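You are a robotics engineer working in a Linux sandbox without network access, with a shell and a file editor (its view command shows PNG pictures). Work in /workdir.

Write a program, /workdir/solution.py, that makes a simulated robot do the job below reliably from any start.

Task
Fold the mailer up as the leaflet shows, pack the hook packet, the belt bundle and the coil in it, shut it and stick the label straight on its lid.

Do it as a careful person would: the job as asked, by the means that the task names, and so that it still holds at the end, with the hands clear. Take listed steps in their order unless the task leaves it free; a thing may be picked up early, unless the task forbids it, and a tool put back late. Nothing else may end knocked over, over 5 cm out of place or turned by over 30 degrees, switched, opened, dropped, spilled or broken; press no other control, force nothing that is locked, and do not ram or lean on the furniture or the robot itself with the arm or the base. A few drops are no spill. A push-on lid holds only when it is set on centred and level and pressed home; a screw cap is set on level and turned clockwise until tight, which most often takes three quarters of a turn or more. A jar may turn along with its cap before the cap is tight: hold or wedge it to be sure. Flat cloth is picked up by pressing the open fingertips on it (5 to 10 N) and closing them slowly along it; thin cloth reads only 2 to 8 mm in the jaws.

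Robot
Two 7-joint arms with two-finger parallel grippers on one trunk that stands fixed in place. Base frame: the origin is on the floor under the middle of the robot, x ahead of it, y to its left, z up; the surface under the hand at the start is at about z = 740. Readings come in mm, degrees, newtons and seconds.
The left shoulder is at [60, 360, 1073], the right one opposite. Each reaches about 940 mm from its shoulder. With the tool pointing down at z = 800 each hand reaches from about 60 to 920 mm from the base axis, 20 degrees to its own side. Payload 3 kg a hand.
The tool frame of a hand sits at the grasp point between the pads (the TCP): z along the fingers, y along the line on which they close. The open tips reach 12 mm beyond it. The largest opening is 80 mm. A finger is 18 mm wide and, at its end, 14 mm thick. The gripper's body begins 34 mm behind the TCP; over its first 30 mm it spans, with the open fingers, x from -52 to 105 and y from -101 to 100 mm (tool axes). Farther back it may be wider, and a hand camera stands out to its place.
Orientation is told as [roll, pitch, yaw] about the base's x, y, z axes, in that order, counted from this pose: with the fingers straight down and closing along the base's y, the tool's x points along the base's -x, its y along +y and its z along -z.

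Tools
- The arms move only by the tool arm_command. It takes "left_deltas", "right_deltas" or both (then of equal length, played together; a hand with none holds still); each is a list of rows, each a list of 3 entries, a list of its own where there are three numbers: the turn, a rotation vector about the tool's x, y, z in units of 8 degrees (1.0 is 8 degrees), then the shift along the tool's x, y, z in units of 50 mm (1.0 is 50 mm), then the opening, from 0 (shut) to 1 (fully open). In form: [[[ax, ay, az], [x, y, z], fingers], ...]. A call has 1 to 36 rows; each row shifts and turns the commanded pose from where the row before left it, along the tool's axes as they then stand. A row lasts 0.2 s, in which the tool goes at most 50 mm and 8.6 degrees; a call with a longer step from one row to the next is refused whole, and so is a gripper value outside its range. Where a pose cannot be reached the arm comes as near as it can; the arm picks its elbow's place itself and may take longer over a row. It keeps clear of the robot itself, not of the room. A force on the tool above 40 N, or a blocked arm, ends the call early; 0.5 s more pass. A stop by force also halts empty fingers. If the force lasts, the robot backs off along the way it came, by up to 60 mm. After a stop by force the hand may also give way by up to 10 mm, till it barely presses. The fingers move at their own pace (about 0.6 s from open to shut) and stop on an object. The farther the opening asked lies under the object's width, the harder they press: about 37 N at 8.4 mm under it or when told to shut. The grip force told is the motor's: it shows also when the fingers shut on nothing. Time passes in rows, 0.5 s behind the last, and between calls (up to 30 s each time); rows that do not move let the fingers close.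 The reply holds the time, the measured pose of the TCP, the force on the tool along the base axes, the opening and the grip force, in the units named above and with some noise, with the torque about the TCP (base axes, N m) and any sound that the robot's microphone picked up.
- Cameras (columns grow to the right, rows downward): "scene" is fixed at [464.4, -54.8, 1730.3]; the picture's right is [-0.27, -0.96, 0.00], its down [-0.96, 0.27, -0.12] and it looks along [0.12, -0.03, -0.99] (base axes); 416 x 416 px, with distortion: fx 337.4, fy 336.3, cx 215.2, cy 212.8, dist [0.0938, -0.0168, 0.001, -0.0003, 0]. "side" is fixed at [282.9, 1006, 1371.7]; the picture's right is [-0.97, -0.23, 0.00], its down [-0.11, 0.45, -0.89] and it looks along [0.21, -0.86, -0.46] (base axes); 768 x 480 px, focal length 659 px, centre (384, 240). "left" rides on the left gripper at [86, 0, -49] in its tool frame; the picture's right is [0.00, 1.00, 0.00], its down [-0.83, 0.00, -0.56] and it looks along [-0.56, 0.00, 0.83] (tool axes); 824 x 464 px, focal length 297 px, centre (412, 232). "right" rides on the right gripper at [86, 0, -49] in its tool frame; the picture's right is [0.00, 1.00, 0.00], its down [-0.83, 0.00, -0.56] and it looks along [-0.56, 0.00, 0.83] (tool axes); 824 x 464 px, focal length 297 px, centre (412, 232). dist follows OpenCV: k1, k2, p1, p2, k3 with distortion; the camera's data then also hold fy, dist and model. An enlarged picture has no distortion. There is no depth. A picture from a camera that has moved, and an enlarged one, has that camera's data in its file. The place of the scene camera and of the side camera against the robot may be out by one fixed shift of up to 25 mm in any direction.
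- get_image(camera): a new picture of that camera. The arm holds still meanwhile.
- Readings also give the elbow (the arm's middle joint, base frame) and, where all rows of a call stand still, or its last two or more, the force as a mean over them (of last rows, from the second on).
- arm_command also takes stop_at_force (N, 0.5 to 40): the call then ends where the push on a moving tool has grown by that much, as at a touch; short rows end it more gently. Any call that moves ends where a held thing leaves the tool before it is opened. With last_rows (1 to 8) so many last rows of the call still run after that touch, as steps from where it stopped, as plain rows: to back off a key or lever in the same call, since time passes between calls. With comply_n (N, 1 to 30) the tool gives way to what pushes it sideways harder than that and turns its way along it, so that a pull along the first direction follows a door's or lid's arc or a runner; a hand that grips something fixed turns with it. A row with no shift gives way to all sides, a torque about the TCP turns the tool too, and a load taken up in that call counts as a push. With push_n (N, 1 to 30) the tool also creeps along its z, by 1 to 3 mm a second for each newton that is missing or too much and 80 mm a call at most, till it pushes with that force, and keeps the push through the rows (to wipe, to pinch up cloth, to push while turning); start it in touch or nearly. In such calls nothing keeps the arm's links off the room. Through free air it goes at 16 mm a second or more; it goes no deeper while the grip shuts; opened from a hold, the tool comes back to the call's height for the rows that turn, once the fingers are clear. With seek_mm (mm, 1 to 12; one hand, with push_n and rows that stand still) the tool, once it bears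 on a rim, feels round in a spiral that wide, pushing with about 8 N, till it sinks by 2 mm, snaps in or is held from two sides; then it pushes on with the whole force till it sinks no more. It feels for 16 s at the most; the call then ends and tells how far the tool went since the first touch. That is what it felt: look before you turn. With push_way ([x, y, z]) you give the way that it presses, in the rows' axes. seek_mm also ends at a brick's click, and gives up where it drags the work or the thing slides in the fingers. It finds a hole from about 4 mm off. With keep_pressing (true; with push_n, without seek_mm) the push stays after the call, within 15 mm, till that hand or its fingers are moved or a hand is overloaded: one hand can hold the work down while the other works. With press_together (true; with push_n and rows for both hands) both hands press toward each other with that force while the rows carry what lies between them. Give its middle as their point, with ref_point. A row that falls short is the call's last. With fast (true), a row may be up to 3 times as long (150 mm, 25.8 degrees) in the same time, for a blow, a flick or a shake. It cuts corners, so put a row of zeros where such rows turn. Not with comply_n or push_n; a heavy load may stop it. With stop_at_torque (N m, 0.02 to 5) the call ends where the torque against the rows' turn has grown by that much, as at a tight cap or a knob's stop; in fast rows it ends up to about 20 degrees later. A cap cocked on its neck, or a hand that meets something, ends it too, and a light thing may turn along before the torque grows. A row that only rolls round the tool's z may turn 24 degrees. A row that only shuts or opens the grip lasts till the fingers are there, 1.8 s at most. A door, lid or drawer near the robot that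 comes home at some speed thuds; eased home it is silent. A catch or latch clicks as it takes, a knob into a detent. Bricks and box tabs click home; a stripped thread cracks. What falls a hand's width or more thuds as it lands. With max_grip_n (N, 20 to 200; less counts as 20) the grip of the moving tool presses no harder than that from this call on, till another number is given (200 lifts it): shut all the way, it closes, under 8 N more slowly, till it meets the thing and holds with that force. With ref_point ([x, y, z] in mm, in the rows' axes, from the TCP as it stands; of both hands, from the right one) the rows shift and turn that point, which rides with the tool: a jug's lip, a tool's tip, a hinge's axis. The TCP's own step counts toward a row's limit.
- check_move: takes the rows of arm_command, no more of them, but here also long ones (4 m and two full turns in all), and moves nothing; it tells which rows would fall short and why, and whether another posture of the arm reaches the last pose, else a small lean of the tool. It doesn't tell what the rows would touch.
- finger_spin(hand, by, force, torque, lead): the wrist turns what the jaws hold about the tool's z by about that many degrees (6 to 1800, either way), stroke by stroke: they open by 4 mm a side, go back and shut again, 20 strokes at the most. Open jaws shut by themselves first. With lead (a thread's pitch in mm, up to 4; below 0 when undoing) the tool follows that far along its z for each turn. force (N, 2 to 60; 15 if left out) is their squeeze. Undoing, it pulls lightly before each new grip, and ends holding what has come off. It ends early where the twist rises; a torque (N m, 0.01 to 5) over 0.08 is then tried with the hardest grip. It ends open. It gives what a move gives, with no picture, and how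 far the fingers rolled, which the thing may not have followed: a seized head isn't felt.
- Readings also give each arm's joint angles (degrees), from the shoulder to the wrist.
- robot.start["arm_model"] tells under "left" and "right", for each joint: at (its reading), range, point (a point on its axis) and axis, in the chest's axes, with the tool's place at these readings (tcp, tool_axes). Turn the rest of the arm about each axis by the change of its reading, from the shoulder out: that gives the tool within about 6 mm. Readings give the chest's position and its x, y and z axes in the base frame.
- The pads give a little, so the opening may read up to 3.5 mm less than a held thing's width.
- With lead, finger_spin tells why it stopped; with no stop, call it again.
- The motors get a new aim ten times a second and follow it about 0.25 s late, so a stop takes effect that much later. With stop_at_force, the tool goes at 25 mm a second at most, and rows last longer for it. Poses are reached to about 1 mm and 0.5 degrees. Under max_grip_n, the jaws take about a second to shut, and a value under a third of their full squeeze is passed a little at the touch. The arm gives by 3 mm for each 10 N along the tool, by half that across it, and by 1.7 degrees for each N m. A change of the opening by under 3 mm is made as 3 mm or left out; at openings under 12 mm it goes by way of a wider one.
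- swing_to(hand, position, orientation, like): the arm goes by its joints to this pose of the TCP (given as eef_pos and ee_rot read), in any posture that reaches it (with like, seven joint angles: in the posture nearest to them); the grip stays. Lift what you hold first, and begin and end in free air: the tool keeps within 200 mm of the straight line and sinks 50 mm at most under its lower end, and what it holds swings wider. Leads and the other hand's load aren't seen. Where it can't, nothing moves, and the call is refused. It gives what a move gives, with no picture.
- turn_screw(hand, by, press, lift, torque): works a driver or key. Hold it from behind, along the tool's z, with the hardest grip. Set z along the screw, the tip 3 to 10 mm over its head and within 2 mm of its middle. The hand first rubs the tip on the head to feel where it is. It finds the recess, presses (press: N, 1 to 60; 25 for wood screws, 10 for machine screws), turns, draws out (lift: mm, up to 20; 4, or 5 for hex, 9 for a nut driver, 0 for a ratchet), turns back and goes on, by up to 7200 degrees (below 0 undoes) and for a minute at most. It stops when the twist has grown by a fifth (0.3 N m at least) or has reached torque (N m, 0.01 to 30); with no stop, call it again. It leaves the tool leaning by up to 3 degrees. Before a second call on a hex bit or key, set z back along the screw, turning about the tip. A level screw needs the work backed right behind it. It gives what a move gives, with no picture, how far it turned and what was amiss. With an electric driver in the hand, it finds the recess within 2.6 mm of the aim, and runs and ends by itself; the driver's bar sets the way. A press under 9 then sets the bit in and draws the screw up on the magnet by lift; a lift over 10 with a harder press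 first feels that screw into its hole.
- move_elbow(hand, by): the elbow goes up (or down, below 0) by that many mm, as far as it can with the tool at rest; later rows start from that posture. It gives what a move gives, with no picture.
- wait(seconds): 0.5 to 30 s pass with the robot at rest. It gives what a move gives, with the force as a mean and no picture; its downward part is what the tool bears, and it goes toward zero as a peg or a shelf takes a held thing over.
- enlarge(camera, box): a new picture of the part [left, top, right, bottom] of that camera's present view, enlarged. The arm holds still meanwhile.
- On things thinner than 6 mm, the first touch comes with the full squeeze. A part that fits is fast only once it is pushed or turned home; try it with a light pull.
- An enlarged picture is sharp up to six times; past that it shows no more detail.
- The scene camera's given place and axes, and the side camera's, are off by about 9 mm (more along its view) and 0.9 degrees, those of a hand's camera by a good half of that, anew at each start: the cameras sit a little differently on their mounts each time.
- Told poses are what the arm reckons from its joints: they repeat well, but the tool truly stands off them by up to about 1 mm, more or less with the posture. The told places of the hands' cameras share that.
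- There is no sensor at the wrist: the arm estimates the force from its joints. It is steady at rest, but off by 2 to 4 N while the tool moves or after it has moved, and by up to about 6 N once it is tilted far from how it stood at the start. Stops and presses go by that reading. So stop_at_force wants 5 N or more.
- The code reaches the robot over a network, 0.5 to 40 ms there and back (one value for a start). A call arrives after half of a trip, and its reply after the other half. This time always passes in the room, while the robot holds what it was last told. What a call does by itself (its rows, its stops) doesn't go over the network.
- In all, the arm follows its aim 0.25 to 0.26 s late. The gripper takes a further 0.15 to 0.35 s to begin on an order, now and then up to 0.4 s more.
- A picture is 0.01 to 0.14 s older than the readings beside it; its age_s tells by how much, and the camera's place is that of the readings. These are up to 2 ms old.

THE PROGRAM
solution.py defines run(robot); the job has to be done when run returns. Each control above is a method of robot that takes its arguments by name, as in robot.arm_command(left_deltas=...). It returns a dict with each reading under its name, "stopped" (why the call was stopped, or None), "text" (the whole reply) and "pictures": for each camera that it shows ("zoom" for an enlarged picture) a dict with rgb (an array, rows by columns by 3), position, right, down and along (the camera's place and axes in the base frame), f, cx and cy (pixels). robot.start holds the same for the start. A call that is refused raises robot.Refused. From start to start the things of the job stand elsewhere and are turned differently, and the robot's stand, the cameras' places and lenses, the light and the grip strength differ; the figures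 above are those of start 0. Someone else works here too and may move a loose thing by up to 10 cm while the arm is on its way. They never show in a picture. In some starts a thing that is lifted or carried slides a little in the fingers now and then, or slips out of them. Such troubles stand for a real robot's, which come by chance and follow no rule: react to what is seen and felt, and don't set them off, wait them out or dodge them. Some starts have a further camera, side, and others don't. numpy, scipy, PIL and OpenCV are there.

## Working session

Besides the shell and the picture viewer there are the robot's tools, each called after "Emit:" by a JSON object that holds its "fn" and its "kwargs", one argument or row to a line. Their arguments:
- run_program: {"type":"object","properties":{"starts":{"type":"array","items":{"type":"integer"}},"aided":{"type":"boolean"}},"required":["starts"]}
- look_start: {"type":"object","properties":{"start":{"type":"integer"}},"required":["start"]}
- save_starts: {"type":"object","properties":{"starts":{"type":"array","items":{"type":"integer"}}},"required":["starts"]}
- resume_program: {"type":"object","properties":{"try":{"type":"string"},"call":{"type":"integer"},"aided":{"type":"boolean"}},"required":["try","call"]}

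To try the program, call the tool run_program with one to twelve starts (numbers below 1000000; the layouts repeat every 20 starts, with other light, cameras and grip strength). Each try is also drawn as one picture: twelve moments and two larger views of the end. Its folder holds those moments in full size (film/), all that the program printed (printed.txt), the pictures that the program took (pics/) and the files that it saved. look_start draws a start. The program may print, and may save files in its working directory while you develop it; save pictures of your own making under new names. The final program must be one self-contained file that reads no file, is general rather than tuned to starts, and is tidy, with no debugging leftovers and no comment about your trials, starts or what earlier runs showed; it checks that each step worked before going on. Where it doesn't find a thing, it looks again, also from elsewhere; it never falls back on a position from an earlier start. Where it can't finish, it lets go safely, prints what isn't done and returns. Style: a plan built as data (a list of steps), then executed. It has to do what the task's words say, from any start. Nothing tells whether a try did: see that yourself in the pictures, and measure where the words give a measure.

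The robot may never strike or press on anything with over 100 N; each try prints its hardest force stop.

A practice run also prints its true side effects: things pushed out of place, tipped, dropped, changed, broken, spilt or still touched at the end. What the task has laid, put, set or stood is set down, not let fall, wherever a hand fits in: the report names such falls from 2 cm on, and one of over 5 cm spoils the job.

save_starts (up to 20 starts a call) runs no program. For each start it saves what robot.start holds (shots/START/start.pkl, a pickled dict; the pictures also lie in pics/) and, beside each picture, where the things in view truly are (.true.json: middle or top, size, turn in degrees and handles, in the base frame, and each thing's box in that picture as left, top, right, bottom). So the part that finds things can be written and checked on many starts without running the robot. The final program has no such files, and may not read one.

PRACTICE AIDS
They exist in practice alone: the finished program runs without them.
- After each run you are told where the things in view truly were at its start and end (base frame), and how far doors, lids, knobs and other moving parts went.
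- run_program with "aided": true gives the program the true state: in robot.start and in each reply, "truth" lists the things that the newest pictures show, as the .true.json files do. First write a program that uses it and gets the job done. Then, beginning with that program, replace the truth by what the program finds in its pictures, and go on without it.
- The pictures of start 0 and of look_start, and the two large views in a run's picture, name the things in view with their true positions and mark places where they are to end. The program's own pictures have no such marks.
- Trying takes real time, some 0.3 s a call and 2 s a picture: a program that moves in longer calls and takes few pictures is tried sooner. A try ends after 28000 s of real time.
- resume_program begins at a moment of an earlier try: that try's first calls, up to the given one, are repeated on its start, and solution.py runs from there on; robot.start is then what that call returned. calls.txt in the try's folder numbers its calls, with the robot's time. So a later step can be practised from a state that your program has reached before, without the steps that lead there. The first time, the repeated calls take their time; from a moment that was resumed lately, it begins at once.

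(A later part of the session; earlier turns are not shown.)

```bash
cd /workdir; cat src/b_model.py src/c_vision.py
```

```text
# ---------------------------------------------------------------- the mailer

CARD = 3.0
BOX_HEIGHT = 72.0


def both_halves(points):
    """The outline that is made of these points and their mirror images across the middle line."""
    return points + [(-u, v) for u, v in points[::-1]]


def panels():
    """Each panel of the flat blank as (parent, heading away from its crease, the crease's distance, outline).

    The mailer's frame has its origin under the middle of the base, u to the right and v toward the lid."""
    corner = [(67.5 + 20 * np.cos(a), 271 + 20 * np.sin(a)) for a in np.radians([0, 22, 45, 68, 90])]
    notch = [(11 * np.cos(a), -122 + 11 * np.sin(a)) for a in np.radians([0, 35, 70])]
    ear = [(100, 58), (150, 58), (150, 105), (125, 119), (100, 121)]
    table = {
        "base": (None, 0, 0, both_halves([(103, -54), (103, 54)])),
        "front": ("base", -90, 54, both_halves([(100, -54), (100, -122)] + notch)),
        "back": ("base", 90, 54, both_halves([(100, 54), (100, 123)])),
        "lid": ("back", 90, 123, both_halves([(92, 123), (92, 228)])),
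        "flap": ("lid", 90, 228, both_halves([(87.5, 228)] + corner)),
    }
    for side in HANDS:
        for name, parent, reach, outline in [
            ("wing", "lid", 92, [(92, 127), (112, 135), (133, 149), (152, 171), (152, 202), (92, 223)]),
            ("front ear", "front", 100, [(u, -v) for u, v in ear]),
            ("back ear", "back", 100, ear),
            ("outer", "base", 103, [(103, -55.5), (172, -55.5), (172, 55.5), (103, 55.5)]),
            ("top", ("outer", side), 172, [(172, -51), (179, -51), (179, 51), (172, 51)]),
            ("inner", ("top", side), 179, [(179, -51), (247.5, -48), (247.5, 48), (179, 51)]),
        ]:
            table[name, side] = (parent, 90 - 90 * side, reach, [(side * u, v) for u, v in outline])
    return table


PANELS = panels()


def folded(panel, folds):
    """Rotation and shift that take a panel's points from the flat blank to where these folds put them."""
    parent, outward, reach, _ = PANELS[panel]
    if parent is None:
        return np.eye(3), np.zeros(3)
    rotation, shift = folded(parent, folds)
    crease = np.array([*(reach * ray(outward)), CARD / 2])
    own = turn([*(folds.get(panel, 0.0) * ray(outward - 90)), 0])
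    return rotation @ own, rotation @ (crease - own @ crease) + shift


def panel_point(panel, flat, folds):
    """Where a point (u, v, height over the middle of the card) of a panel lies in the mailer's frame."""
    rotation, shift = folded(panel, folds)
    return (np.asarray(flat, float) + [0, 0, CARD / 2]) @ rotation.T + shift


def edgewise(inward, camera):
    """Tool axes that lie in a panel's plane, with the fingers and the camera at these headings."""
    x, z = np.array([*ray(camera), 0]), np.array([*ray(inward), 0])
    return np.column_stack([x, np.cross(z, x), z])


@dataclass(frozen=True)
class Pinch:
    """A hold on a panel: the fingertips' place and the headings of fingers and camera, all as in the flat blank."""
    panel: object
    spot: tuple
    inward: float
    camera: float

    def way(self, frame, folds, gap=0, rows=1):
        axes = folded(self.panel, folds)[0] @ edgewise(self.inward, self.camera)
        return frame.way(panel_point(self.panel, [*self.spot, 0], folds), axes, gap, rows=rows)


@dataclass
class Mailer:
    """Where the mailer lies and how far each crease is folded, in degrees."""
    frame: Frame
    folds: dict = field(default_factory=dict)

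    def angle(self, crease):
        return self.folds.get(crease, 0.0)

    def slab(self, panel):
        """The frame in which a panel has the coordinates that it had in the flat blank."""
        rotation, shift = folded(panel, self.folds)
        return Frame(self.frame.point(shift), self.frame.axes @ rotation)

    def slabs(self):
        return [self.slab(panel) for panel in PANELS]


def along_outline(outline, step):
    """Points spread along a closed outline, and its direction at each."""
    points, directions = [], []
    for start, end in zip(outline, np.roll(outline, -1, axis=0)):
        count = max(1, round(norm(end - start) / step))
        points += [start + (end - start) * (index + 0.5) / count for index in range(count)]
        directions += [(end - start) / norm(end - start)] * count
    return np.array(points), np.array(directions)


class Body:
    """Convex slabs of one thickness, with points along the rims of both faces of each."""

    def __init__(self, outlines, thickness, step):
        self.corners, rims, tangents, owners = [], [], [], []
        for index, outline in enumerate(outlines):
            outline = np.array(outline, float)
            points, directions = along_outline(outline, step)
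            self.corners.append(np.array([(u, v, z) for z in (0, thickness) for u, v in outline]))
            for z in {0, thickness}:
                rims.append(np.insert(points, 2, z, axis=1))
                tangents.append(np.insert(directions, 2, 0, axis=1))
                owners += [index] * len(points)
        self.rim, self.tangent, self.owner = np.vstack(rims), np.vstack(tangents), np.array(owners)

    def rim_points(self, slabs, ahead=0.0):
        axes, origins = np.array([slab.axes for slab in slabs]), np.array([slab.origin for slab in slabs])
        return np.einsum("nij,nj->ni", axes[self.owner], self.rim + ahead * self.tangent) + origins[self.owner]


def rectangle(half_u, half_v):
    return both_halves([(half_u, -half_v), (half_u, half_v)])


def circle(radius):
    return [radius * ray(angle) for angle in range(0, 360, 12)]


@dataclass(frozen=True)
class Item:
    """A thing to pack: its colour as shares of red, green and blue, its size, and its place across the mailer."""
    name: str
    colour: tuple
    length: float
    width: float
    place: float

    @property
    def round(self):
        return self.length == self.width

    @property
    def grip(self):
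        """The height of the fingertips over the item's foot."""
        return 4.0 if self.round else 7.0

    @property
    def body(self):
        outline = circle(self.width / 2) if self.round else rectangle(self.length / 2, self.width / 2)
        return Body([outline], ITEM_HEIGHT, 3.0)


ITEM_HEIGHT = 16.0
ITEMS = [Item("belt bundle", (0.19, 0.50, 0.31), 54.0, 54.0, 46.5),
         Item("coil", (0.59, 0.30, 0.11), 52.0, 52.0, -46.5),
         Item("hook packet", (0.18, 0.31, 0.51), 70.0, 40.0, 0.0)]
CARD_COLOUR = (0.41, 0.333, 0.257)
BLANK = Body([outline for *_, outline in PANELS.values()], CARD, 6.0)
LABEL = Body([rectangle(30, 45)], 0.0, 3.0)
LABEL_HEIGHT = 75.0  # of the label on its feeder
PEEL_BAR = -21.4     # the label's free end overhangs from here on, counted from its middle
FEEDER = np.array(both_halves([(30, -45), (60, -21), (60, 97)]), float)   # with the label, in the label's frame


# ---------------------------------------------------------------- pictures

CELL = 2.5           # of the maps of the bench, in mm
GRID = np.stack(np.meshgrid(np.arange(150, 1050, CELL), np.arange(-750, 750, CELL), indexing="ij"), axis=-1)
SMALL = 3            # outlines are compared in pictures shrunk by this much


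def box_points(*spans):
    return np.stack(np.meshgrid(*[np.linspace(low, high, 4) for low, high in spans]), axis=-1).reshape(-1, 3)


def hand_parts(gap):
    """The fingers, body and camera of a hand as clouds of points in its tool frame."""
    finger = [box_points((-10, 10), (gap / 2 - 1, gap / 2 + 15), (-7, 13)),
              box_points((-11, 11), (gap / 2 + 2, gap / 2 + 27), (-36, -5))]
    return finger + [part * [1, -1, 1] for part in finger] + [
        box_points((-32, 32), (-103, 103), (-102, -34)),
        box_points((-55, 55), (-55, 55), (-300, -45)),
        box_points((60, 106), (-16, 16), (-130, -35))]


class View:
    """A picture from a hand's camera, balanced so that the bench is white."""

    def __init__(self, picture, side, cast, mount, robot_parts):
        self.side, self.focal, self.centre = side, picture["f"], np.array([picture["cx"], picture["cy"]]) - 0.5
        axes = np.column_stack([picture[name] for name in ("right", "down", "along")])
        self.told = Frame(np.array(picture["position"], float), Rotation.from_matrix(axes).as_matrix())
        self.remount(mount)
        rgb = np.asarray(picture["rgb"], np.float32) / cast
        if "dist" in picture:
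            lens = np.array([[self.focal, 0, self.centre[0]], [0, picture["fy"], self.centre[1]], [0, 0, 1]])
            rgb = cv2.undistort(rgb, lens, np.array(picture["dist"]), None, np.where(np.diag([0, 1, 0]), self.focal, lens))
        smooth = cv2.GaussianBlur(rgb, (0, 0), 1.0)
        self.chroma = smooth / (smooth.sum(axis=-1, keepdims=True) + 1e-3) - 1 / 3
        white = np.percentile(smooth.mean(axis=-1)[norm(self.chroma) < 0.04], 80)
        self.rgb = (rgb / white).astype(np.float32)
        self.level = (smooth.mean(axis=-1) / white).astype(np.float32)
        self.clear = 1 - self.covered(robot_parts, 1)

    def remount(self, mount):
        """Corrects the camera's place by a shift and a rotation vector in its own axes."""
        self.frame = Frame(self.told.point(mount[:3]), self.told.axes @ turn(mount[3:]))

    def project(self, points):
        local = self.frame.local(points)
        return self.centre + self.focal * local[..., :2] / np.maximum(local[..., 2:], 1.0)

    def hull(self, points):
        """The outline in the picture of what lies ahead of the camera of a convex cloud."""
        points = points[self.frame.local(points)[:, 2] > 15]
        return cv2.convexHull(self.project(points).astype(np.float32))[:, 0] if len(points) > 2 else np.empty((0, 2))

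    def covered(self, clouds, shrink):
        mask = np.zeros(np.array(self.level.shape) // shrink, np.uint8)
        for hull in filter(len, map(self.hull, clouds)):
            cv2.fillConvexPoly(mask, np.round(((hull + 0.5) / shrink - 0.5) * 16).astype(np.int32), 1, shift=4)
        return mask

    def shows(self, colour):
        """Which pixels have this colour."""
        hue = np.array(colour) - 1 / 3
        share = self.chroma @ hue / (hue @ hue)
        astray = norm(self.chroma - share[..., None] * hue) / norm(hue)
        return (share > 0.55) & (share < 2.0) & (astray < 0.4 * share) & (self.level > 0.12)

    def shows_bench(self):
        return (norm(self.chroma) < 0.04) & (self.level > 0.55)

    def tint(self, colour):
        """How much of this colour each pixel holds; what is grey holds none."""
        hue = np.array(colour) - 1 / 3
        return (self.rgb @ (hue / (hue @ hue) / 2)).astype(np.float32)

    def sample(self, image, pixels):
        """The picture's values at these pixels; not a number outside it and where the robot is in the way."""
        image = np.where(self.clear, image, np.nan).astype(np.float32)
        return cv2.remap(image, pixels.astype(np.float32), None, cv2.INTER_LINEAR, borderValue=np.nan)

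    def from_above(self, image, z):
        """The picture as a map of the level z."""
        return self.sample(image, self.project(np.insert(GRID, 2, z, axis=-1)))


def merged(maps):
    """The mean of several maps where any of them has a value."""
    count = np.isfinite(maps).sum(axis=0)
    return np.where(count > 0, np.nansum(maps, axis=0) / np.maximum(count, 1), np.nan).astype(np.float32)


def best_match(evidence, weights, yaws):
    """Slides and turns a pattern of (outline, weight) over a map; gives x, y, yaw and the mean agreement."""
    half = int(max(norm(np.array(outline)).max() for outline, _ in weights) / CELL) + 1
    best = (-np.inf,)
    for yaw in yaws:
        pattern = np.zeros((2 * half + 1, 2 * half + 1), np.float32)
        for outline, weight in weights:
            cells = np.array(outline) @ about_z(yaw)[:2, :2].T / CELL + half
            cv2.fillPoly(pattern, [np.round(cells[:, ::-1]).astype(np.int32)], weight)
        score = cv2.filter2D(np.nan_to_num(evidence), -1, pattern, borderType=cv2.BORDER_CONSTANT) / abs(pattern).sum()
        cell = np.unravel_index(score.argmax(), score.shape)
        best = max(best, (score[cell], *GRID[cell], yaw))
    return (*best[1:], best[0])


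# ---------------------------------------------------------------- fitting outlines

def silhouette(view, body, slabs):
    """The rim points that lie on the body's outline in a view: their numbers, pixels and outward normals."""
    pixels = view.project(body.rim_points(slabs))
    ahead = view.project(body.rim_points(slabs, 1.0)) - pixels
    across = ahead[:, ::-1] * [1, -1] / np.maximum(norm(ahead), 1e-6)[:, None]
    normals = np.stack([across, -across])
    probes = pixels + np.multiply.outer([0.1, 2.0, 4.0], normals)
    free = np.ones(probes.shape[:-1], bool)
    for corners, slab in zip(body.corners, slabs):
        hull = view.hull(slab.point(corners))
        if len(hull) > 2:
            outward = (np.roll(hull, -1, axis=0) - hull)[:, ::-1] * [1, -1]
            free &= (probes @ outward.T > (hull * outward).sum(axis=1)).any(axis=-1)
    way, numbers = np.nonzero(free.all(axis=0))
    return numbers, pixels[numbers], normals[way, numbers]


def find_edges(view, signal, pixels, normals, reach):
    """How far along each normal the signal falls off; gives that, which points could be seen, and which had an edge."""
    steps = np.arange(-reach - 2, reach + 2.1, 0.5)
    profile = view.sample(signal, pixels[:, None] + steps[:, None] * normals[:, None])
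    seen = np.isfinite(profile).all(axis=1)
    profile = np.nan_to_num(profile)
    inside, outside, steps = profile[:, :-6], profile[:, 6:], steps[3:-3]
    fall, rows = inside - outside, np.arange(len(pixels))
    at = 1 + np.argmax((fall * (outside < 0.6 * inside) / (1 + 0.5 * (steps / reach) ** 2))[:, 1:-1], axis=1)
    before, peak, after = (fall[rows, at + k] for k in (-1, 0, 1))
    offset = steps[at] + 0.5 * np.clip((after - before) / np.maximum(4 * peak - 2 * before - 2 * after, 1e-6), -1, 1)
    return offset, seen, seen & (peak > 0.17) & (outside[rows, at] < 0.6 * inside[rows, at])


def fit_edges(views, signals, body, place, start, spread, reaches=(8, 4, 2.5)):
    """Adjusts values until the body's outline lies on the edges in the views.

    place(values) gives the body's slabs, and spread how far each value is likely to be from its start.
    Gives the values and the share of the visible outline that lies on an edge."""
    values = start = np.array(start, float)
    for reach in reaches:
        slabs, targets, visible = place(values), [], 0
        for view, signal in zip(views, signals):
            numbers, pixels, normals = silhouette(view, body, slabs)
            if len(numbers):
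                offset, seen, found = find_edges(view, signal, pixels, normals, reach)
                visible += seen.sum()
                targets.append((view, numbers[found], normals[found], ((pixels * normals).sum(axis=1) + offset)[found]))

        def misses(trial):
            points = body.rim_points(place(trial))
            return np.concatenate([(view.project(points[numbers]) * normals).sum(axis=1) - line
                                   for view, numbers, normals, line in targets] + [(trial - start) / spread])

        values = least_squares(misses, values, loss="soft_l1", f_scale=reach / 8, x_scale=spread, max_nfev=15).x
    return values, (abs(misses(values)[:-len(values)]) < 1.5).sum() / max(visible, 30)


def fit_areas(views, colour, body, place, start, spread):
    """Searches value by value for the outline that covers most of the colour and least else."""
    evidence = [cv2.resize(np.float32((2 * view.shows(colour) - 1) * view.clear), None, fx=1 / SMALL, fy=1 / SMALL,
                           interpolation=cv2.INTER_AREA) for view in views]

    def score(trial):
        clouds = [slab.point(corners) for corners, slab in zip(body.corners, place(trial))]
        masks = [view.covered(clouds, SMALL) for view in views]
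        return (sum((mask * shown[:len(mask), :mask.shape[1]]).sum() for mask, shown in zip(masks, evidence))
                - 8 * (((trial - start) / spread) ** 2).sum())

    values = start = np.array(start, float)
    for scale in (1.0, 0.5, 0.25, 0.12):
        for step in np.diag(np.array(spread) * scale):
            values = max((values + k * step for k in (0, -1, 1, -2, 2)), key=score)
    return values


# ---------------------------------------------------------------- finding things

class Eyes:
    """Takes pictures with the hands' cameras and finds things in them."""

    def __init__(self, arms, bench):
        self.arms, self.bench = arms, bench
        self.mount = {side: np.zeros(6) for side in HANDS}
        self.cast = {}

    def level(self, x, y, yaw, height=0.0):
        return Frame.level(x, y, self.bench + height, yaw)

    def view(self, side, box=None):
        picture = self.arms.picture(HANDS[side], box)
        if side not in self.cast:
            rgb = np.asarray(picture["rgb"], np.float32).reshape(-1, 3)
            pale = (rgb.sum(axis=1) > np.median(rgb.sum(axis=1))) & (rgb.min(axis=1) > 0.72 * rgb.max(axis=1))
            self.cast[side] = np.median(rgb[pale], axis=0)
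        parts = [Frame(*self.arms.pose(hand)).point(part) for hand in HANDS
                 for part in hand_parts(self.arms.width(hand))[:4 if hand == side else None]]
        return View(picture, side, self.cast[side], self.mount[side], parts)

    def blank(self, views):
        """The flat blank, wherever it lies."""
        card = merged([view.from_above(view.shows(CARD_COLOUR), self.bench + CARD) for view in views])
        outlines = [(outline, 1.0) for *_, outline in PANELS.values()]
        x, y, yaw, agreement = best_match(2 * card - 1, outlines, range(-180, 180, 4))
        return Mailer(self.level(x, y, yaw)) if agreement > 0.6 else None

    def calibrate(self, views, blank):
        """Learns how the cameras sit on their mounts from the flat blank, seen from several sides."""
        def place(values):
            self.mount = {LEFT: values[3:9], RIGHT: values[9:]}
            for view in views:
                view.remount(self.mount[view.side])
            return Mailer(self.level(*values[:3])).slabs()

        start = [*blank.frame.origin[:2], blank.frame.yaw, *self.mount[LEFT], *self.mount[RIGHT]]
        values, share = fit_edges(views, [view.tint(CARD_COLOUR) for view in views], BLANK, place, start,
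                                  [20, 20, 5] + [3, 3, 3, 0.4, 0.4, 0.4] * 2, (16, 10, 6, 4, 2.5, 2.5))
        place(values)
        return Mailer(self.level(*values[:3])) if share > 0.7 else None

    def mailer(self, views, guess, doubts, shift=6.0):
        """The mailer near a guess, with the creases in doubts free by about so many degrees; and how well it fits."""
        def state(values):
            return Mailer(self.level(*values[:3]), {**guess.folds, **dict(zip(doubts, values[3:]))})

        def place(values):
            return state(values).slabs()

        start = [*guess.frame.origin[:2], guess.frame.yaw, *[guess.angle(crease) for crease in doubts]]
        spread = [shift, shift, shift / 3, *doubts.values()]
        values = fit_areas(views, CARD_COLOUR, BLANK, place, start, spread)
        values, share = fit_edges(views, [view.tint(CARD_COLOUR) for view in views], BLANK, place, values, spread)
        return state(values), share

    def item(self, views, item, floor=0.0):
        """The frame under the middle of an item, its first axis along the item's length; None if it is not seen."""
        z, found = self.bench + floor + ITEM_HEIGHT / 2, []
        for view in views:
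            colour = view.from_above(view.shows(item.colour), z)
            ground = view.from_above(view.shows_bench() | view.shows(CARD_COLOUR), z)
            joined = cv2.morphologyEx(np.uint8(colour > 0.5), cv2.MORPH_CLOSE, np.ones((11, 11), np.uint8))
            for blob in cv2.findContours(joined, cv2.RETR_EXTERNAL, cv2.CHAIN_APPROX_NONE)[0]:
                (column, row), sides, angle = cv2.minAreaRect(blob)
                middle = GRID[0, 0] + CELL * np.array([row, column])
                ring = abs(norm(GRID - middle) - 0.5 * item.length - 25) < CELL
                misfit = norm(CELL * np.sort(sides) - [item.width, item.length])
                if misfit < 24 and np.nansum(ground[ring]) > 0.5 * max(np.isfinite(ground[ring]).sum(), 0.3 * ring.sum()):
                    found.append((misfit, *middle, (90 if sides[0] > sides[1] else 0) - angle))
        if not found:
            return None
        values, share = fit_edges(views, [view.tint(item.colour) for view in views], item.body,
                                  lambda trial: [self.level(*trial, floor)], min(found)[1:], [8, 8, 15], (6, 4, 2.5))
        return self.level(*values, floor) if share > 0.3 else None

    def label(self, views, front):
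        """The frame of the label on its feeder, the second axis pointing away from its free end."""
        light = merged([view.from_above(view.level, self.bench + LABEL_HEIGHT) for view in views])
        evidence = np.where(GRID[..., 0] > front, np.clip((light - 0.6) / 0.25, -1, 1), 0).astype(np.float32)
        pattern = [(both_halves([(52, -12), (52, 85)]), -0.6), (rectangle(30, 45), 1.0)]
        *start, agreement = best_match(evidence, pattern, range(-180, 180, 5))
        values, share = fit_edges(views, [view.level - 0.3 for view in views], LABEL,
                                  lambda trial: [self.level(*trial, LABEL_HEIGHT)], start, [8, 8, 6], (6, 4, 2.5))
        return self.level(*values, LABEL_HEIGHT) if agreement > 0.55 and share > 0.35 else None

    def bare(self, views):
        """The map of where nothing lies on the bench."""
        return np.any([view.from_above(view.shows_bench(), self.bench) > 0.5 for view in views], axis=0)

    def front_edge(self, views):
        """The x of the bench's edge toward the robot."""
        bench = merged([view.from_above(view.shows_bench() | view.shows(CARD_COLOUR), self.bench) for view in views])
        profile = np.nan_to_num(merged(bench.T[abs(GRID[0, :, 1]) < 250]))
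        gain = np.cumsum(profile - 0.5)
        return GRID[np.argmin(gain[:len(gain) // 2]), 0, 0] + CELL / 2

    def back_limit(self, views, blank):
        """The x at which the leaflet's foot begins, told by the brown of its drawings."""
        brown = np.uint8(np.any([view.from_above(view.shows(CARD_COLOUR), self.bench) > 0.5 for view in views], axis=0))
        for corners, slab in zip(BLANK.corners, blank.slabs()):
            cells = (slab.point(corners)[:, :2] - GRID[0, 0]) / CELL
            hull = cv2.convexHull(np.round(cells[:, ::-1]).astype(np.int32))
            cv2.polylines(cv2.fillConvexPoly(brown, hull, 0), [hull], True, 0, 7)
        drawn = cv2.morphologyEx(brown, cv2.MORPH_OPEN, np.ones((5, 5), np.uint8)) > 0
        return np.min(GRID[drawn & (GRID[..., 0] > 600), 0], initial=GRID[-1, 0, 0]) - 30
```

```bash
cd /workdir; cat src/d_job.py
```

```text
# ---------------------------------------------------------------- the bench and what is on it

BENCH = 740.0
ROBOT_FRONT = 185.0  # the blank must not come nearer to the robot
OVERHANG = 11.0      # of the blank over the bench's edge, where its front wall is lifted
MIDDLE = 40.0        # from the middle of the base toward the lid: the point that the blank is turned about
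SURVEY = [(520, 130, 90, 22), (420, 190, 0, 25), (620, 190, 180, 25), (400, 400, 0, 25), (650, 380, 180, 25)]

# Rectangles ((u from, to), (v from, to)) in the mailer's frame.
BLANK_ZONES = [((-250, 250), (-54, 54)), ((-150, 150), (-122, 210)), ((-88, 88), (210, 291))]
HAND_ZONES = [((0, 305), (-120, 170)), ((0, 430), (-35, 35))]   # where the right hand is as low as the feeder
WORK_ZONE = ((-300, 300), (-500, 300))                          # where no loose thing may lie


def distance_to(zone, frame, points):
    """How far points on the bench lie from a rectangle of a frame; below zero inside it."""
    low, high = np.transpose(zone)
    local = (points[..., :2] - frame.origin[:2]) @ frame.axes[:2, :2]
    beyond = np.maximum(low - local, local - high)
    return norm(np.maximum(beyond, 0)) + np.minimum(beyond.max(axis=-1), 0)


class Job:
    """What is known of the bench and of the things on it."""

    def __init__(self, robot):
        self.arms = Arms(robot)
        self.eyes = Eyes(self.arms, BENCH)
        self.mailer = self.label = self.feeder = None
        self.items, self.packed, self.doubts = {}, set(), {}
        self.edge = self.back = self.bare = self.spot = None
        self.labelled = False

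    @property
    def place(self):
        """Where the mailer is worked on."""
        return self.eyes.level(*self.spot, -90)

    @property
    def flat_place(self):
        """The same as long as the lid lies flat and needs room."""
        return self.eyes.level(min(self.spot[0], self.back - 300), self.spot[1], -90)

    @property
    def edge_place(self):
        return self.eyes.level(self.edge - OVERHANG + 122, self.spot[1], -90)

    def expect(self, folds, doubt=12.0):
        """Notes what creases should now be like; the next look measures them."""
        self.mailer.folds.update(folds)
        self.doubts.update(dict.fromkeys(folds, doubt))

    def views(self, ways):
        self.arms.travel({side: [way] for side, way in ways.items()})
        for side in ways:
            self.arms.straighten(side)
        return [self.eyes.view(side) for side in ways]

    def look(self):
        """Draws both hands back to the mailer's sides and finds it anew."""
        middle, views = self.eyes.level(*self.mailer.frame.point((0, MIDDLE, 0))[:2], -90), []
        for swing in (0, 35, -35):
            views += self.views({side: lookout(middle, (0, 0, 45), 90 - side * (90 + swing), 48, 430)
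                                 for side in HANDS})
            if self.find_mailer(views):
                return
        raise Failed("the mailer is not to be found")

    def find_mailer(self, views):
        mailer, share = self.eyes.mailer(views, self.mailer, self.doubts)
        if share < 0.6:
            flat = self.mailer.angle("back") < 20 and self.eyes.blank(views)
            guess = Mailer(flat.frame, self.mailer.folds) if flat else self.mailer
            mailer, share = self.eyes.mailer(views, guess, self.doubts, 6.0 if flat else 50.0)
        if share >= 0.6:
            self.mailer, self.doubts = mailer, {}
        return share >= 0.6

    def crowding(self, frame, zones, margin=30.0):
        """Grows as these zones of a frame come within the margin of the feeder."""
        return max(0.0, margin - min(distance_to(zone, frame, self.feeder).min() for zone in zones)) ** 2

    def blank_crowding(self, frame):
        """Grows as the flat blank comes near the feeder, the leaflet or the robot."""
        x = frame.point([(u, v, 0) for us, vs in BLANK_ZONES for u in us for v in vs])[:, 0]
        return self.crowding(frame, BLANK_ZONES) + max(0.0, x.max() + 10 - self.back, ROBOT_FRONT - x.min()) ** 2

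    def let_go(self):
        """Opens both hands and lifts them clear, wherever they are."""
        arms = self.arms
        for side in HANDS:
            arms.aim[side] = arms.pose(side)
            if arms.tip(side)[2] < self.eyes.bench + 220:
                arms.send({side: [Way(gap=min(OPEN, arms.width(side) + 20), rows=4)]})
                clear = Way(*arms.aim[side]).back(50)
                arms.send({side: [clear, Way(np.array([*clear.point[:2], self.eyes.bench + 260]))]})


def survey(job):
    """Finds the blank, the things to pack, the label and the bounds of the free bench."""
    eyes, views = job.eyes, []
    for count, (x, y, camera, tilt) in enumerate(SURVEY, 1):
        views += job.views({side: lookout(eyes.level(x, -side * y, 0), (0, 0, 0), -side * camera, tilt, 420)
                            for side in HANDS})
        blank = count >= 3 and eyes.blank(views)
        job.mailer = blank and eyes.calibrate(views, blank)
        if job.mailer:
            job.edge, job.back, job.bare = eyes.front_edge(views), eyes.back_limit(views, job.mailer), eyes.bare(views)
            job.label = eyes.label(views, job.edge)
            job.items = {item: eyes.item(views, item) for item in ITEMS}
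            if job.label and all(job.items.values()):
                job.feeder = job.label.point(np.insert(along_outline(FEEDER, 20)[0], 2, 0, axis=1))
                job.spot = choose_spot(job)
                return
    raise Failed("not everything was found")


def choose_spot(job):
    """The work place nearest to the middle at which blank and hands keep clear of the feeder."""
    def cost(spot):
        job.spot = spot
        return (job.crowding(job.place, HAND_ZONES, 15) + job.crowding(job.edge_place, BLANK_ZONES)
                + job.crowding(job.flat_place, BLANK_ZONES) + 0.2 * abs(spot[0] - 480) + 0.1 * abs(spot[1]))

    nearest = max(460, job.edge + 115)
    return min(((x, y) for x in nearest + np.arange(0, 50, 10) for y in range(-20, 220, 10)), key=cost)


# ---------------------------------------------------------------- sliding the flat blank

CORNER = np.array([159.0, 69.5])   # of a shut hand that stands between an ear and a side wall


@dataclass(frozen=True)
class Cage:
    """Shut fingers in two opposite inner corners of the blank; the right hand's corner has these signs of u and v."""
    u: int
    v: int

    def way(self, side, frame, slack, z, rows=1):
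        corner = side * (CORNER + slack) * (self.u, self.v)
        return frame.way((*corner, z), tool(90 - 90 * side * self.u), 0, rows=rows)

    def cost(self, job, frames):
        """Low if the hands stay side by side and clear of the feeder while the blank goes through these frames."""
        zones = [np.sort(np.array(zone) * [[side * self.u], [side * self.v]])
                 for side in HANDS for zone in (((109, 190), (-32, 171)), ((190, 264), (54, 85)))]
        apart = np.array([-2 * frame.axes[1, :2] @ (CORNER * (self.u, self.v)) for frame in frames])
        return (sum(3 * job.crowding(frame, zones, 25) for frame in frames)
                + 100 * (np.maximum(110 - apart, 0) ** 2).sum() + 0.02 * (350 - apart.min()))


CAGES = [Cage(u, v) for u in (1, -1) for v in (1, -1)]


def pose_of(frame):
    """The x and y of the blank's middle, and its yaw within half a turn of facing the robot."""
    return (*frame.point((0, MIDDLE, 0))[:2], wrap(frame.yaw + 90) - 90)


def between(job, poses, step):
    """Frames of the blank along straight legs between poses, a step apart at most."""
    legs = [np.linspace(start, end, int(norm((end - start) * (1, 1, 5.6)) / step) + 2)[1:]
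            for start, end in zip(np.array(poses), np.array(poses[1:]))]
    return [job.eyes.level(*pose).moved(0, -MIDDLE, 0) for pose in np.vstack([poses[:1], *legs])]


def plan_slide(job):
    """The legs, as (cage, start, end), that take the blank to a free place, turn it there and bring it to the edge."""
    start, goal = pose_of(job.mailer.frame), pose_of(job.edge_place)

    def plan(centre):
        poses = [start, (*centre, start[2]), (*centre, np.clip(start[2], -178, -2)), (*centre, -90), goal]
        legs = [leg for leg in zip(poses, poses[1:]) if norm(np.subtract(*leg)) > 4] or [(start, goal)]
        frames = [between(job, leg, 60) for leg in legs]
        costs = [{cage: cage.cost(job, stretch) for cage in CAGES} for stretch in frames]
        total, cages = min(((sum(map(dict.get, costs, cages)) + 100 * len(list(groupby(cages))), cages)
                            for cages in product(CAGES, repeat=len(legs))), key=lambda option: option[0])
        total += sum(map(job.blank_crowding, sum(frames, []))) + 0.3 * norm(np.diff(poses, axis=0)[:, :2]).sum()
        return total, [(cage, *leg) for cage, leg in zip(cages, legs)]

    centres = [(x, y) for x in np.arange(max(goal[0], 440), 640, 40) for y in range(-120, 240, 40)]
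    return min(map(plan, [start[:2], goal[:2]] + centres), key=lambda option: option[0])[1]


def at_edge(job):
    frame, goal = job.mailer.frame, job.edge_place
    u, v, _ = goal.local(frame.point((FRONT_PINCH.spot[0], -122, 0)))
    return abs(u - FRONT_PINCH.spot[0]) < 15 and abs(v + 122) < 4 and abs(wrap(frame.yaw - goal.yaw)) < 4


def slide_blank(job):
    """Makes the next stroke of the blank's way to the bench's edge."""
    arms, eyes = job.arms, job.eyes
    cage, legs = next(groupby(plan_slide(job), key=lambda leg: leg[0]))
    start = job.mailer.frame
    frames = between(job, [pose_of(start)] + [end for *_, end in legs], 11.5)
    arms.travel({side: [cage.way(side, start, 9, z) for z in (140, 9)] for side in HANDS})
    seen, share = eyes.mailer([eyes.view(side) for side in HANDS], job.mailer, {})
    if share < 0.5 or norm(seen.frame.origin - start.origin) > 6:
        raise Failed("the blank is not between the fingers")
    arms.work({side: [cage.way(side, start, 7, BENCH - 2.5 - start.origin[2], rows=9)] for side in HANDS})
    touch = max(arms.tip(side)[2] for side in HANDS)
    if touch > BENCH + 2.2:
        raise Failed("a finger stands on the blank")
    eyes.bench, z = touch, touch - frames[0].origin[2] + 0.7
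    job.mailer.frame = frames[-1]
    arms.work({side: [cage.way(side, frames[0], 7, z), cage.way(side, frames[0], 0, z, rows=3)]
               + [cage.way(side, frame, 0, z) for frame in frames] + [Way(rows=2)] for side in HANDS})
    arms.travel({side: [cage.way(side, frames[-1], 5, height) for height in (z + 1, 140)] for side in HANDS})


# ---------------------------------------------------------------- the things to pack

CARRY = 26.0         # things are carried this low, to be safe if they slip


def in_the_way(job):
    """A test for points on the bench: would a thing there be hit by the blank or by the hands that fold it?"""
    frames = [frame for _, *leg in plan_slide(job) for frame in between(job, leg, 50)]

    def test(points, margin=0.0):
        swept = np.min([distance_to(zone, frame, points) for frame in frames for zone in BLANK_ZONES], axis=0)
        return (swept < 50 + margin) | (distance_to(WORK_ZONE, job.place, points) < margin)
    return test


def way_is_clear(job):
    return not in_the_way(job)(np.array([frame.origin for frame in job.items.values()])).any()


def clear_the_way(job):
    """Moves the things that are in the way to the nearest bare places on the left."""
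    arms, blocked = job.arms, in_the_way(job)
    cells = GRID[::4, ::4]
    roomy = cv2.distanceTransform(np.uint8(job.bare), cv2.DIST_L2, 5)[::4, ::4] * CELL > 45
    places = cells[roomy & (cells[..., 0] < min(700, job.back - 80)) & (cells[..., 1] > job.spot[1])]
    places = places[~blocked(places, 12.0)]
    for item in sorted(ITEMS, key=lambda item: -job.items[item].origin[1]):
        if blocked(job.items[item].origin):
            frame = pick(job, item)
            room = np.min([norm(places - job.items[other].origin[:2]) for other in ITEMS if other != item], axis=0)
            goal = min(zip(norm(places - frame.origin[:2]) + 10 * np.maximum(105 - room, 0), map(tuple, places)))[1]
            job.items[item] = goal = job.eyes.level(*goal, frame.yaw)
            held = Way(*arms.aim[LEFT])
            arms.travel({LEFT: [frame.carrying(held, goal)]})
            check_item(job, item)
            arms.work({LEFT: [frame.carrying(held, goal.moved(0, 0, 0.5 - CARRY), rows=8)]})
            arms.leave(LEFT, item.width + 18, 60)


def over_item(job, item, z, gap=None, rows=1):
    """The upright left hand over an item, turned so that the fingers have room and the hand keeps off the mailer."""
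    frame, others = job.items[item], np.array([job.items[other].origin for other in ITEMS if other != item])
    standing = BLANK.rim_points(job.mailer.slabs())
    standing = standing[standing[:, 2] > job.eyes.bench + 35]

    def cost(camera):
        hand = job.eyes.level(*frame.origin[:2], camera)
        fingers = distance_to(((-9, 9), (-item.width / 2 - 25, item.width / 2 + 25)), hand, others).min() - 35
        body = min(distance_to(zone, hand, standing).min(initial=100)
                   for zone in (((-50, 31), (-101, 101)), ((0, 105), (-16, 16))))
        return max(0, 10 - fingers) + max(0, 20 - body) + 0.02 * abs(camera - 135)

    cameras = range(0, 250, 15) if item.round else [frame.yaw + turns * 180 for turns in (-1, 0, 1, 2)]
    camera = min((camera for camera in cameras if -10 <= camera <= 260), key=cost)
    return job.eyes.level(*frame.origin[:2], 0).way((0, 0, z), tool(camera), gap, rows=rows)


def search_item(job, item):
    """Looks for an item around the place where it last was."""
    around, views = job.eyes.level(*job.items[item].origin[:2], 0), []
    for camera in (90, 180, 10):
        views += job.views({LEFT: lookout(around, (0, 0, 0), camera, 22, 380)})
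        frame = job.eyes.item(views, item)
        if frame:
            return frame
    raise Failed(f"the {item.name} is not to be found")


def pick(job, item):
    """Lifts an item a little with the left hand; gives the frame in which it lay."""
    arms, over = job.arms, partial(over_item, job, item)
    for _ in range(4):
        arms.travel({LEFT: [over(120, OPEN), over(55)]})
        before, seen = job.items[item], job.eyes.item([job.eyes.view(LEFT)], item)
        job.items[item] = seen or search_item(job, item)
        if seen and norm(seen.origin - before.origin) < 20:
            arms.travel({LEFT: [over(30, item.width + 22)]})
            arms.work({LEFT: [over(item.grip, rows=7), Way(gap=0, rows=5), over(item.grip + CARRY, rows=3)]})
            check_item(job, item)
            return seen
    raise Failed(f"the {item.name} does not stay where it is seen")


def check_item(job, item):
    if abs(job.arms.width(LEFT) - item.width) > 6:
        raise Failed(f"the {item.name} is not in the fingers")


def pack(job, item):
    """Sets an item down in the mailer; a round one is then nudged toward its side wall."""
    arms, frame, side = job.arms, job.mailer.frame, np.sign(item.place)
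    axes, z = about_y(-15 * side) @ tool(-90), 17 if side else 28

    def way(u, height, gap=None, rows=1):
        return frame.way((u, 2, height), axes, gap, rows=rows)

    pick(job, item)
    job.items[item] = job.eyes.level(*frame.point((-240, -5, 0))[:2], frame.yaw + 90)
    arms.travel({LEFT: [frame.way((-240, -5, item.grip + CARRY), tool(-90))]})
    check_item(job, item)
    arms.travel({LEFT: [frame.way((-200, -5, 105), tool(-90)), way(0.6 * item.place, 105), way(0.8 * item.place, 70)]})
    arms.work({LEFT: [way(item.place, z, rows=8), Way(gap=item.width + 6, rows=4)]})
    if side:
        arms.work({LEFT: [way(item.place + 3 * side, z + 1, item.width - 8, 4),
                          way(item.place - 2 * side, z + 4, item.width + 4, 3)]})
    arms.travel({LEFT: [way(0.8 * item.place, 70), way(0.6 * item.place, 110), frame.way((0, 5, 150), tool(-90), OPEN)]})
    seen = job.eyes.item([job.eyes.view(LEFT)], item, CARD)
    if seen and (abs(frame.local(seen.origin)[:2]) < (80, 35)).all():
        job.packed.add(item)
        job.items[item] = seen
```

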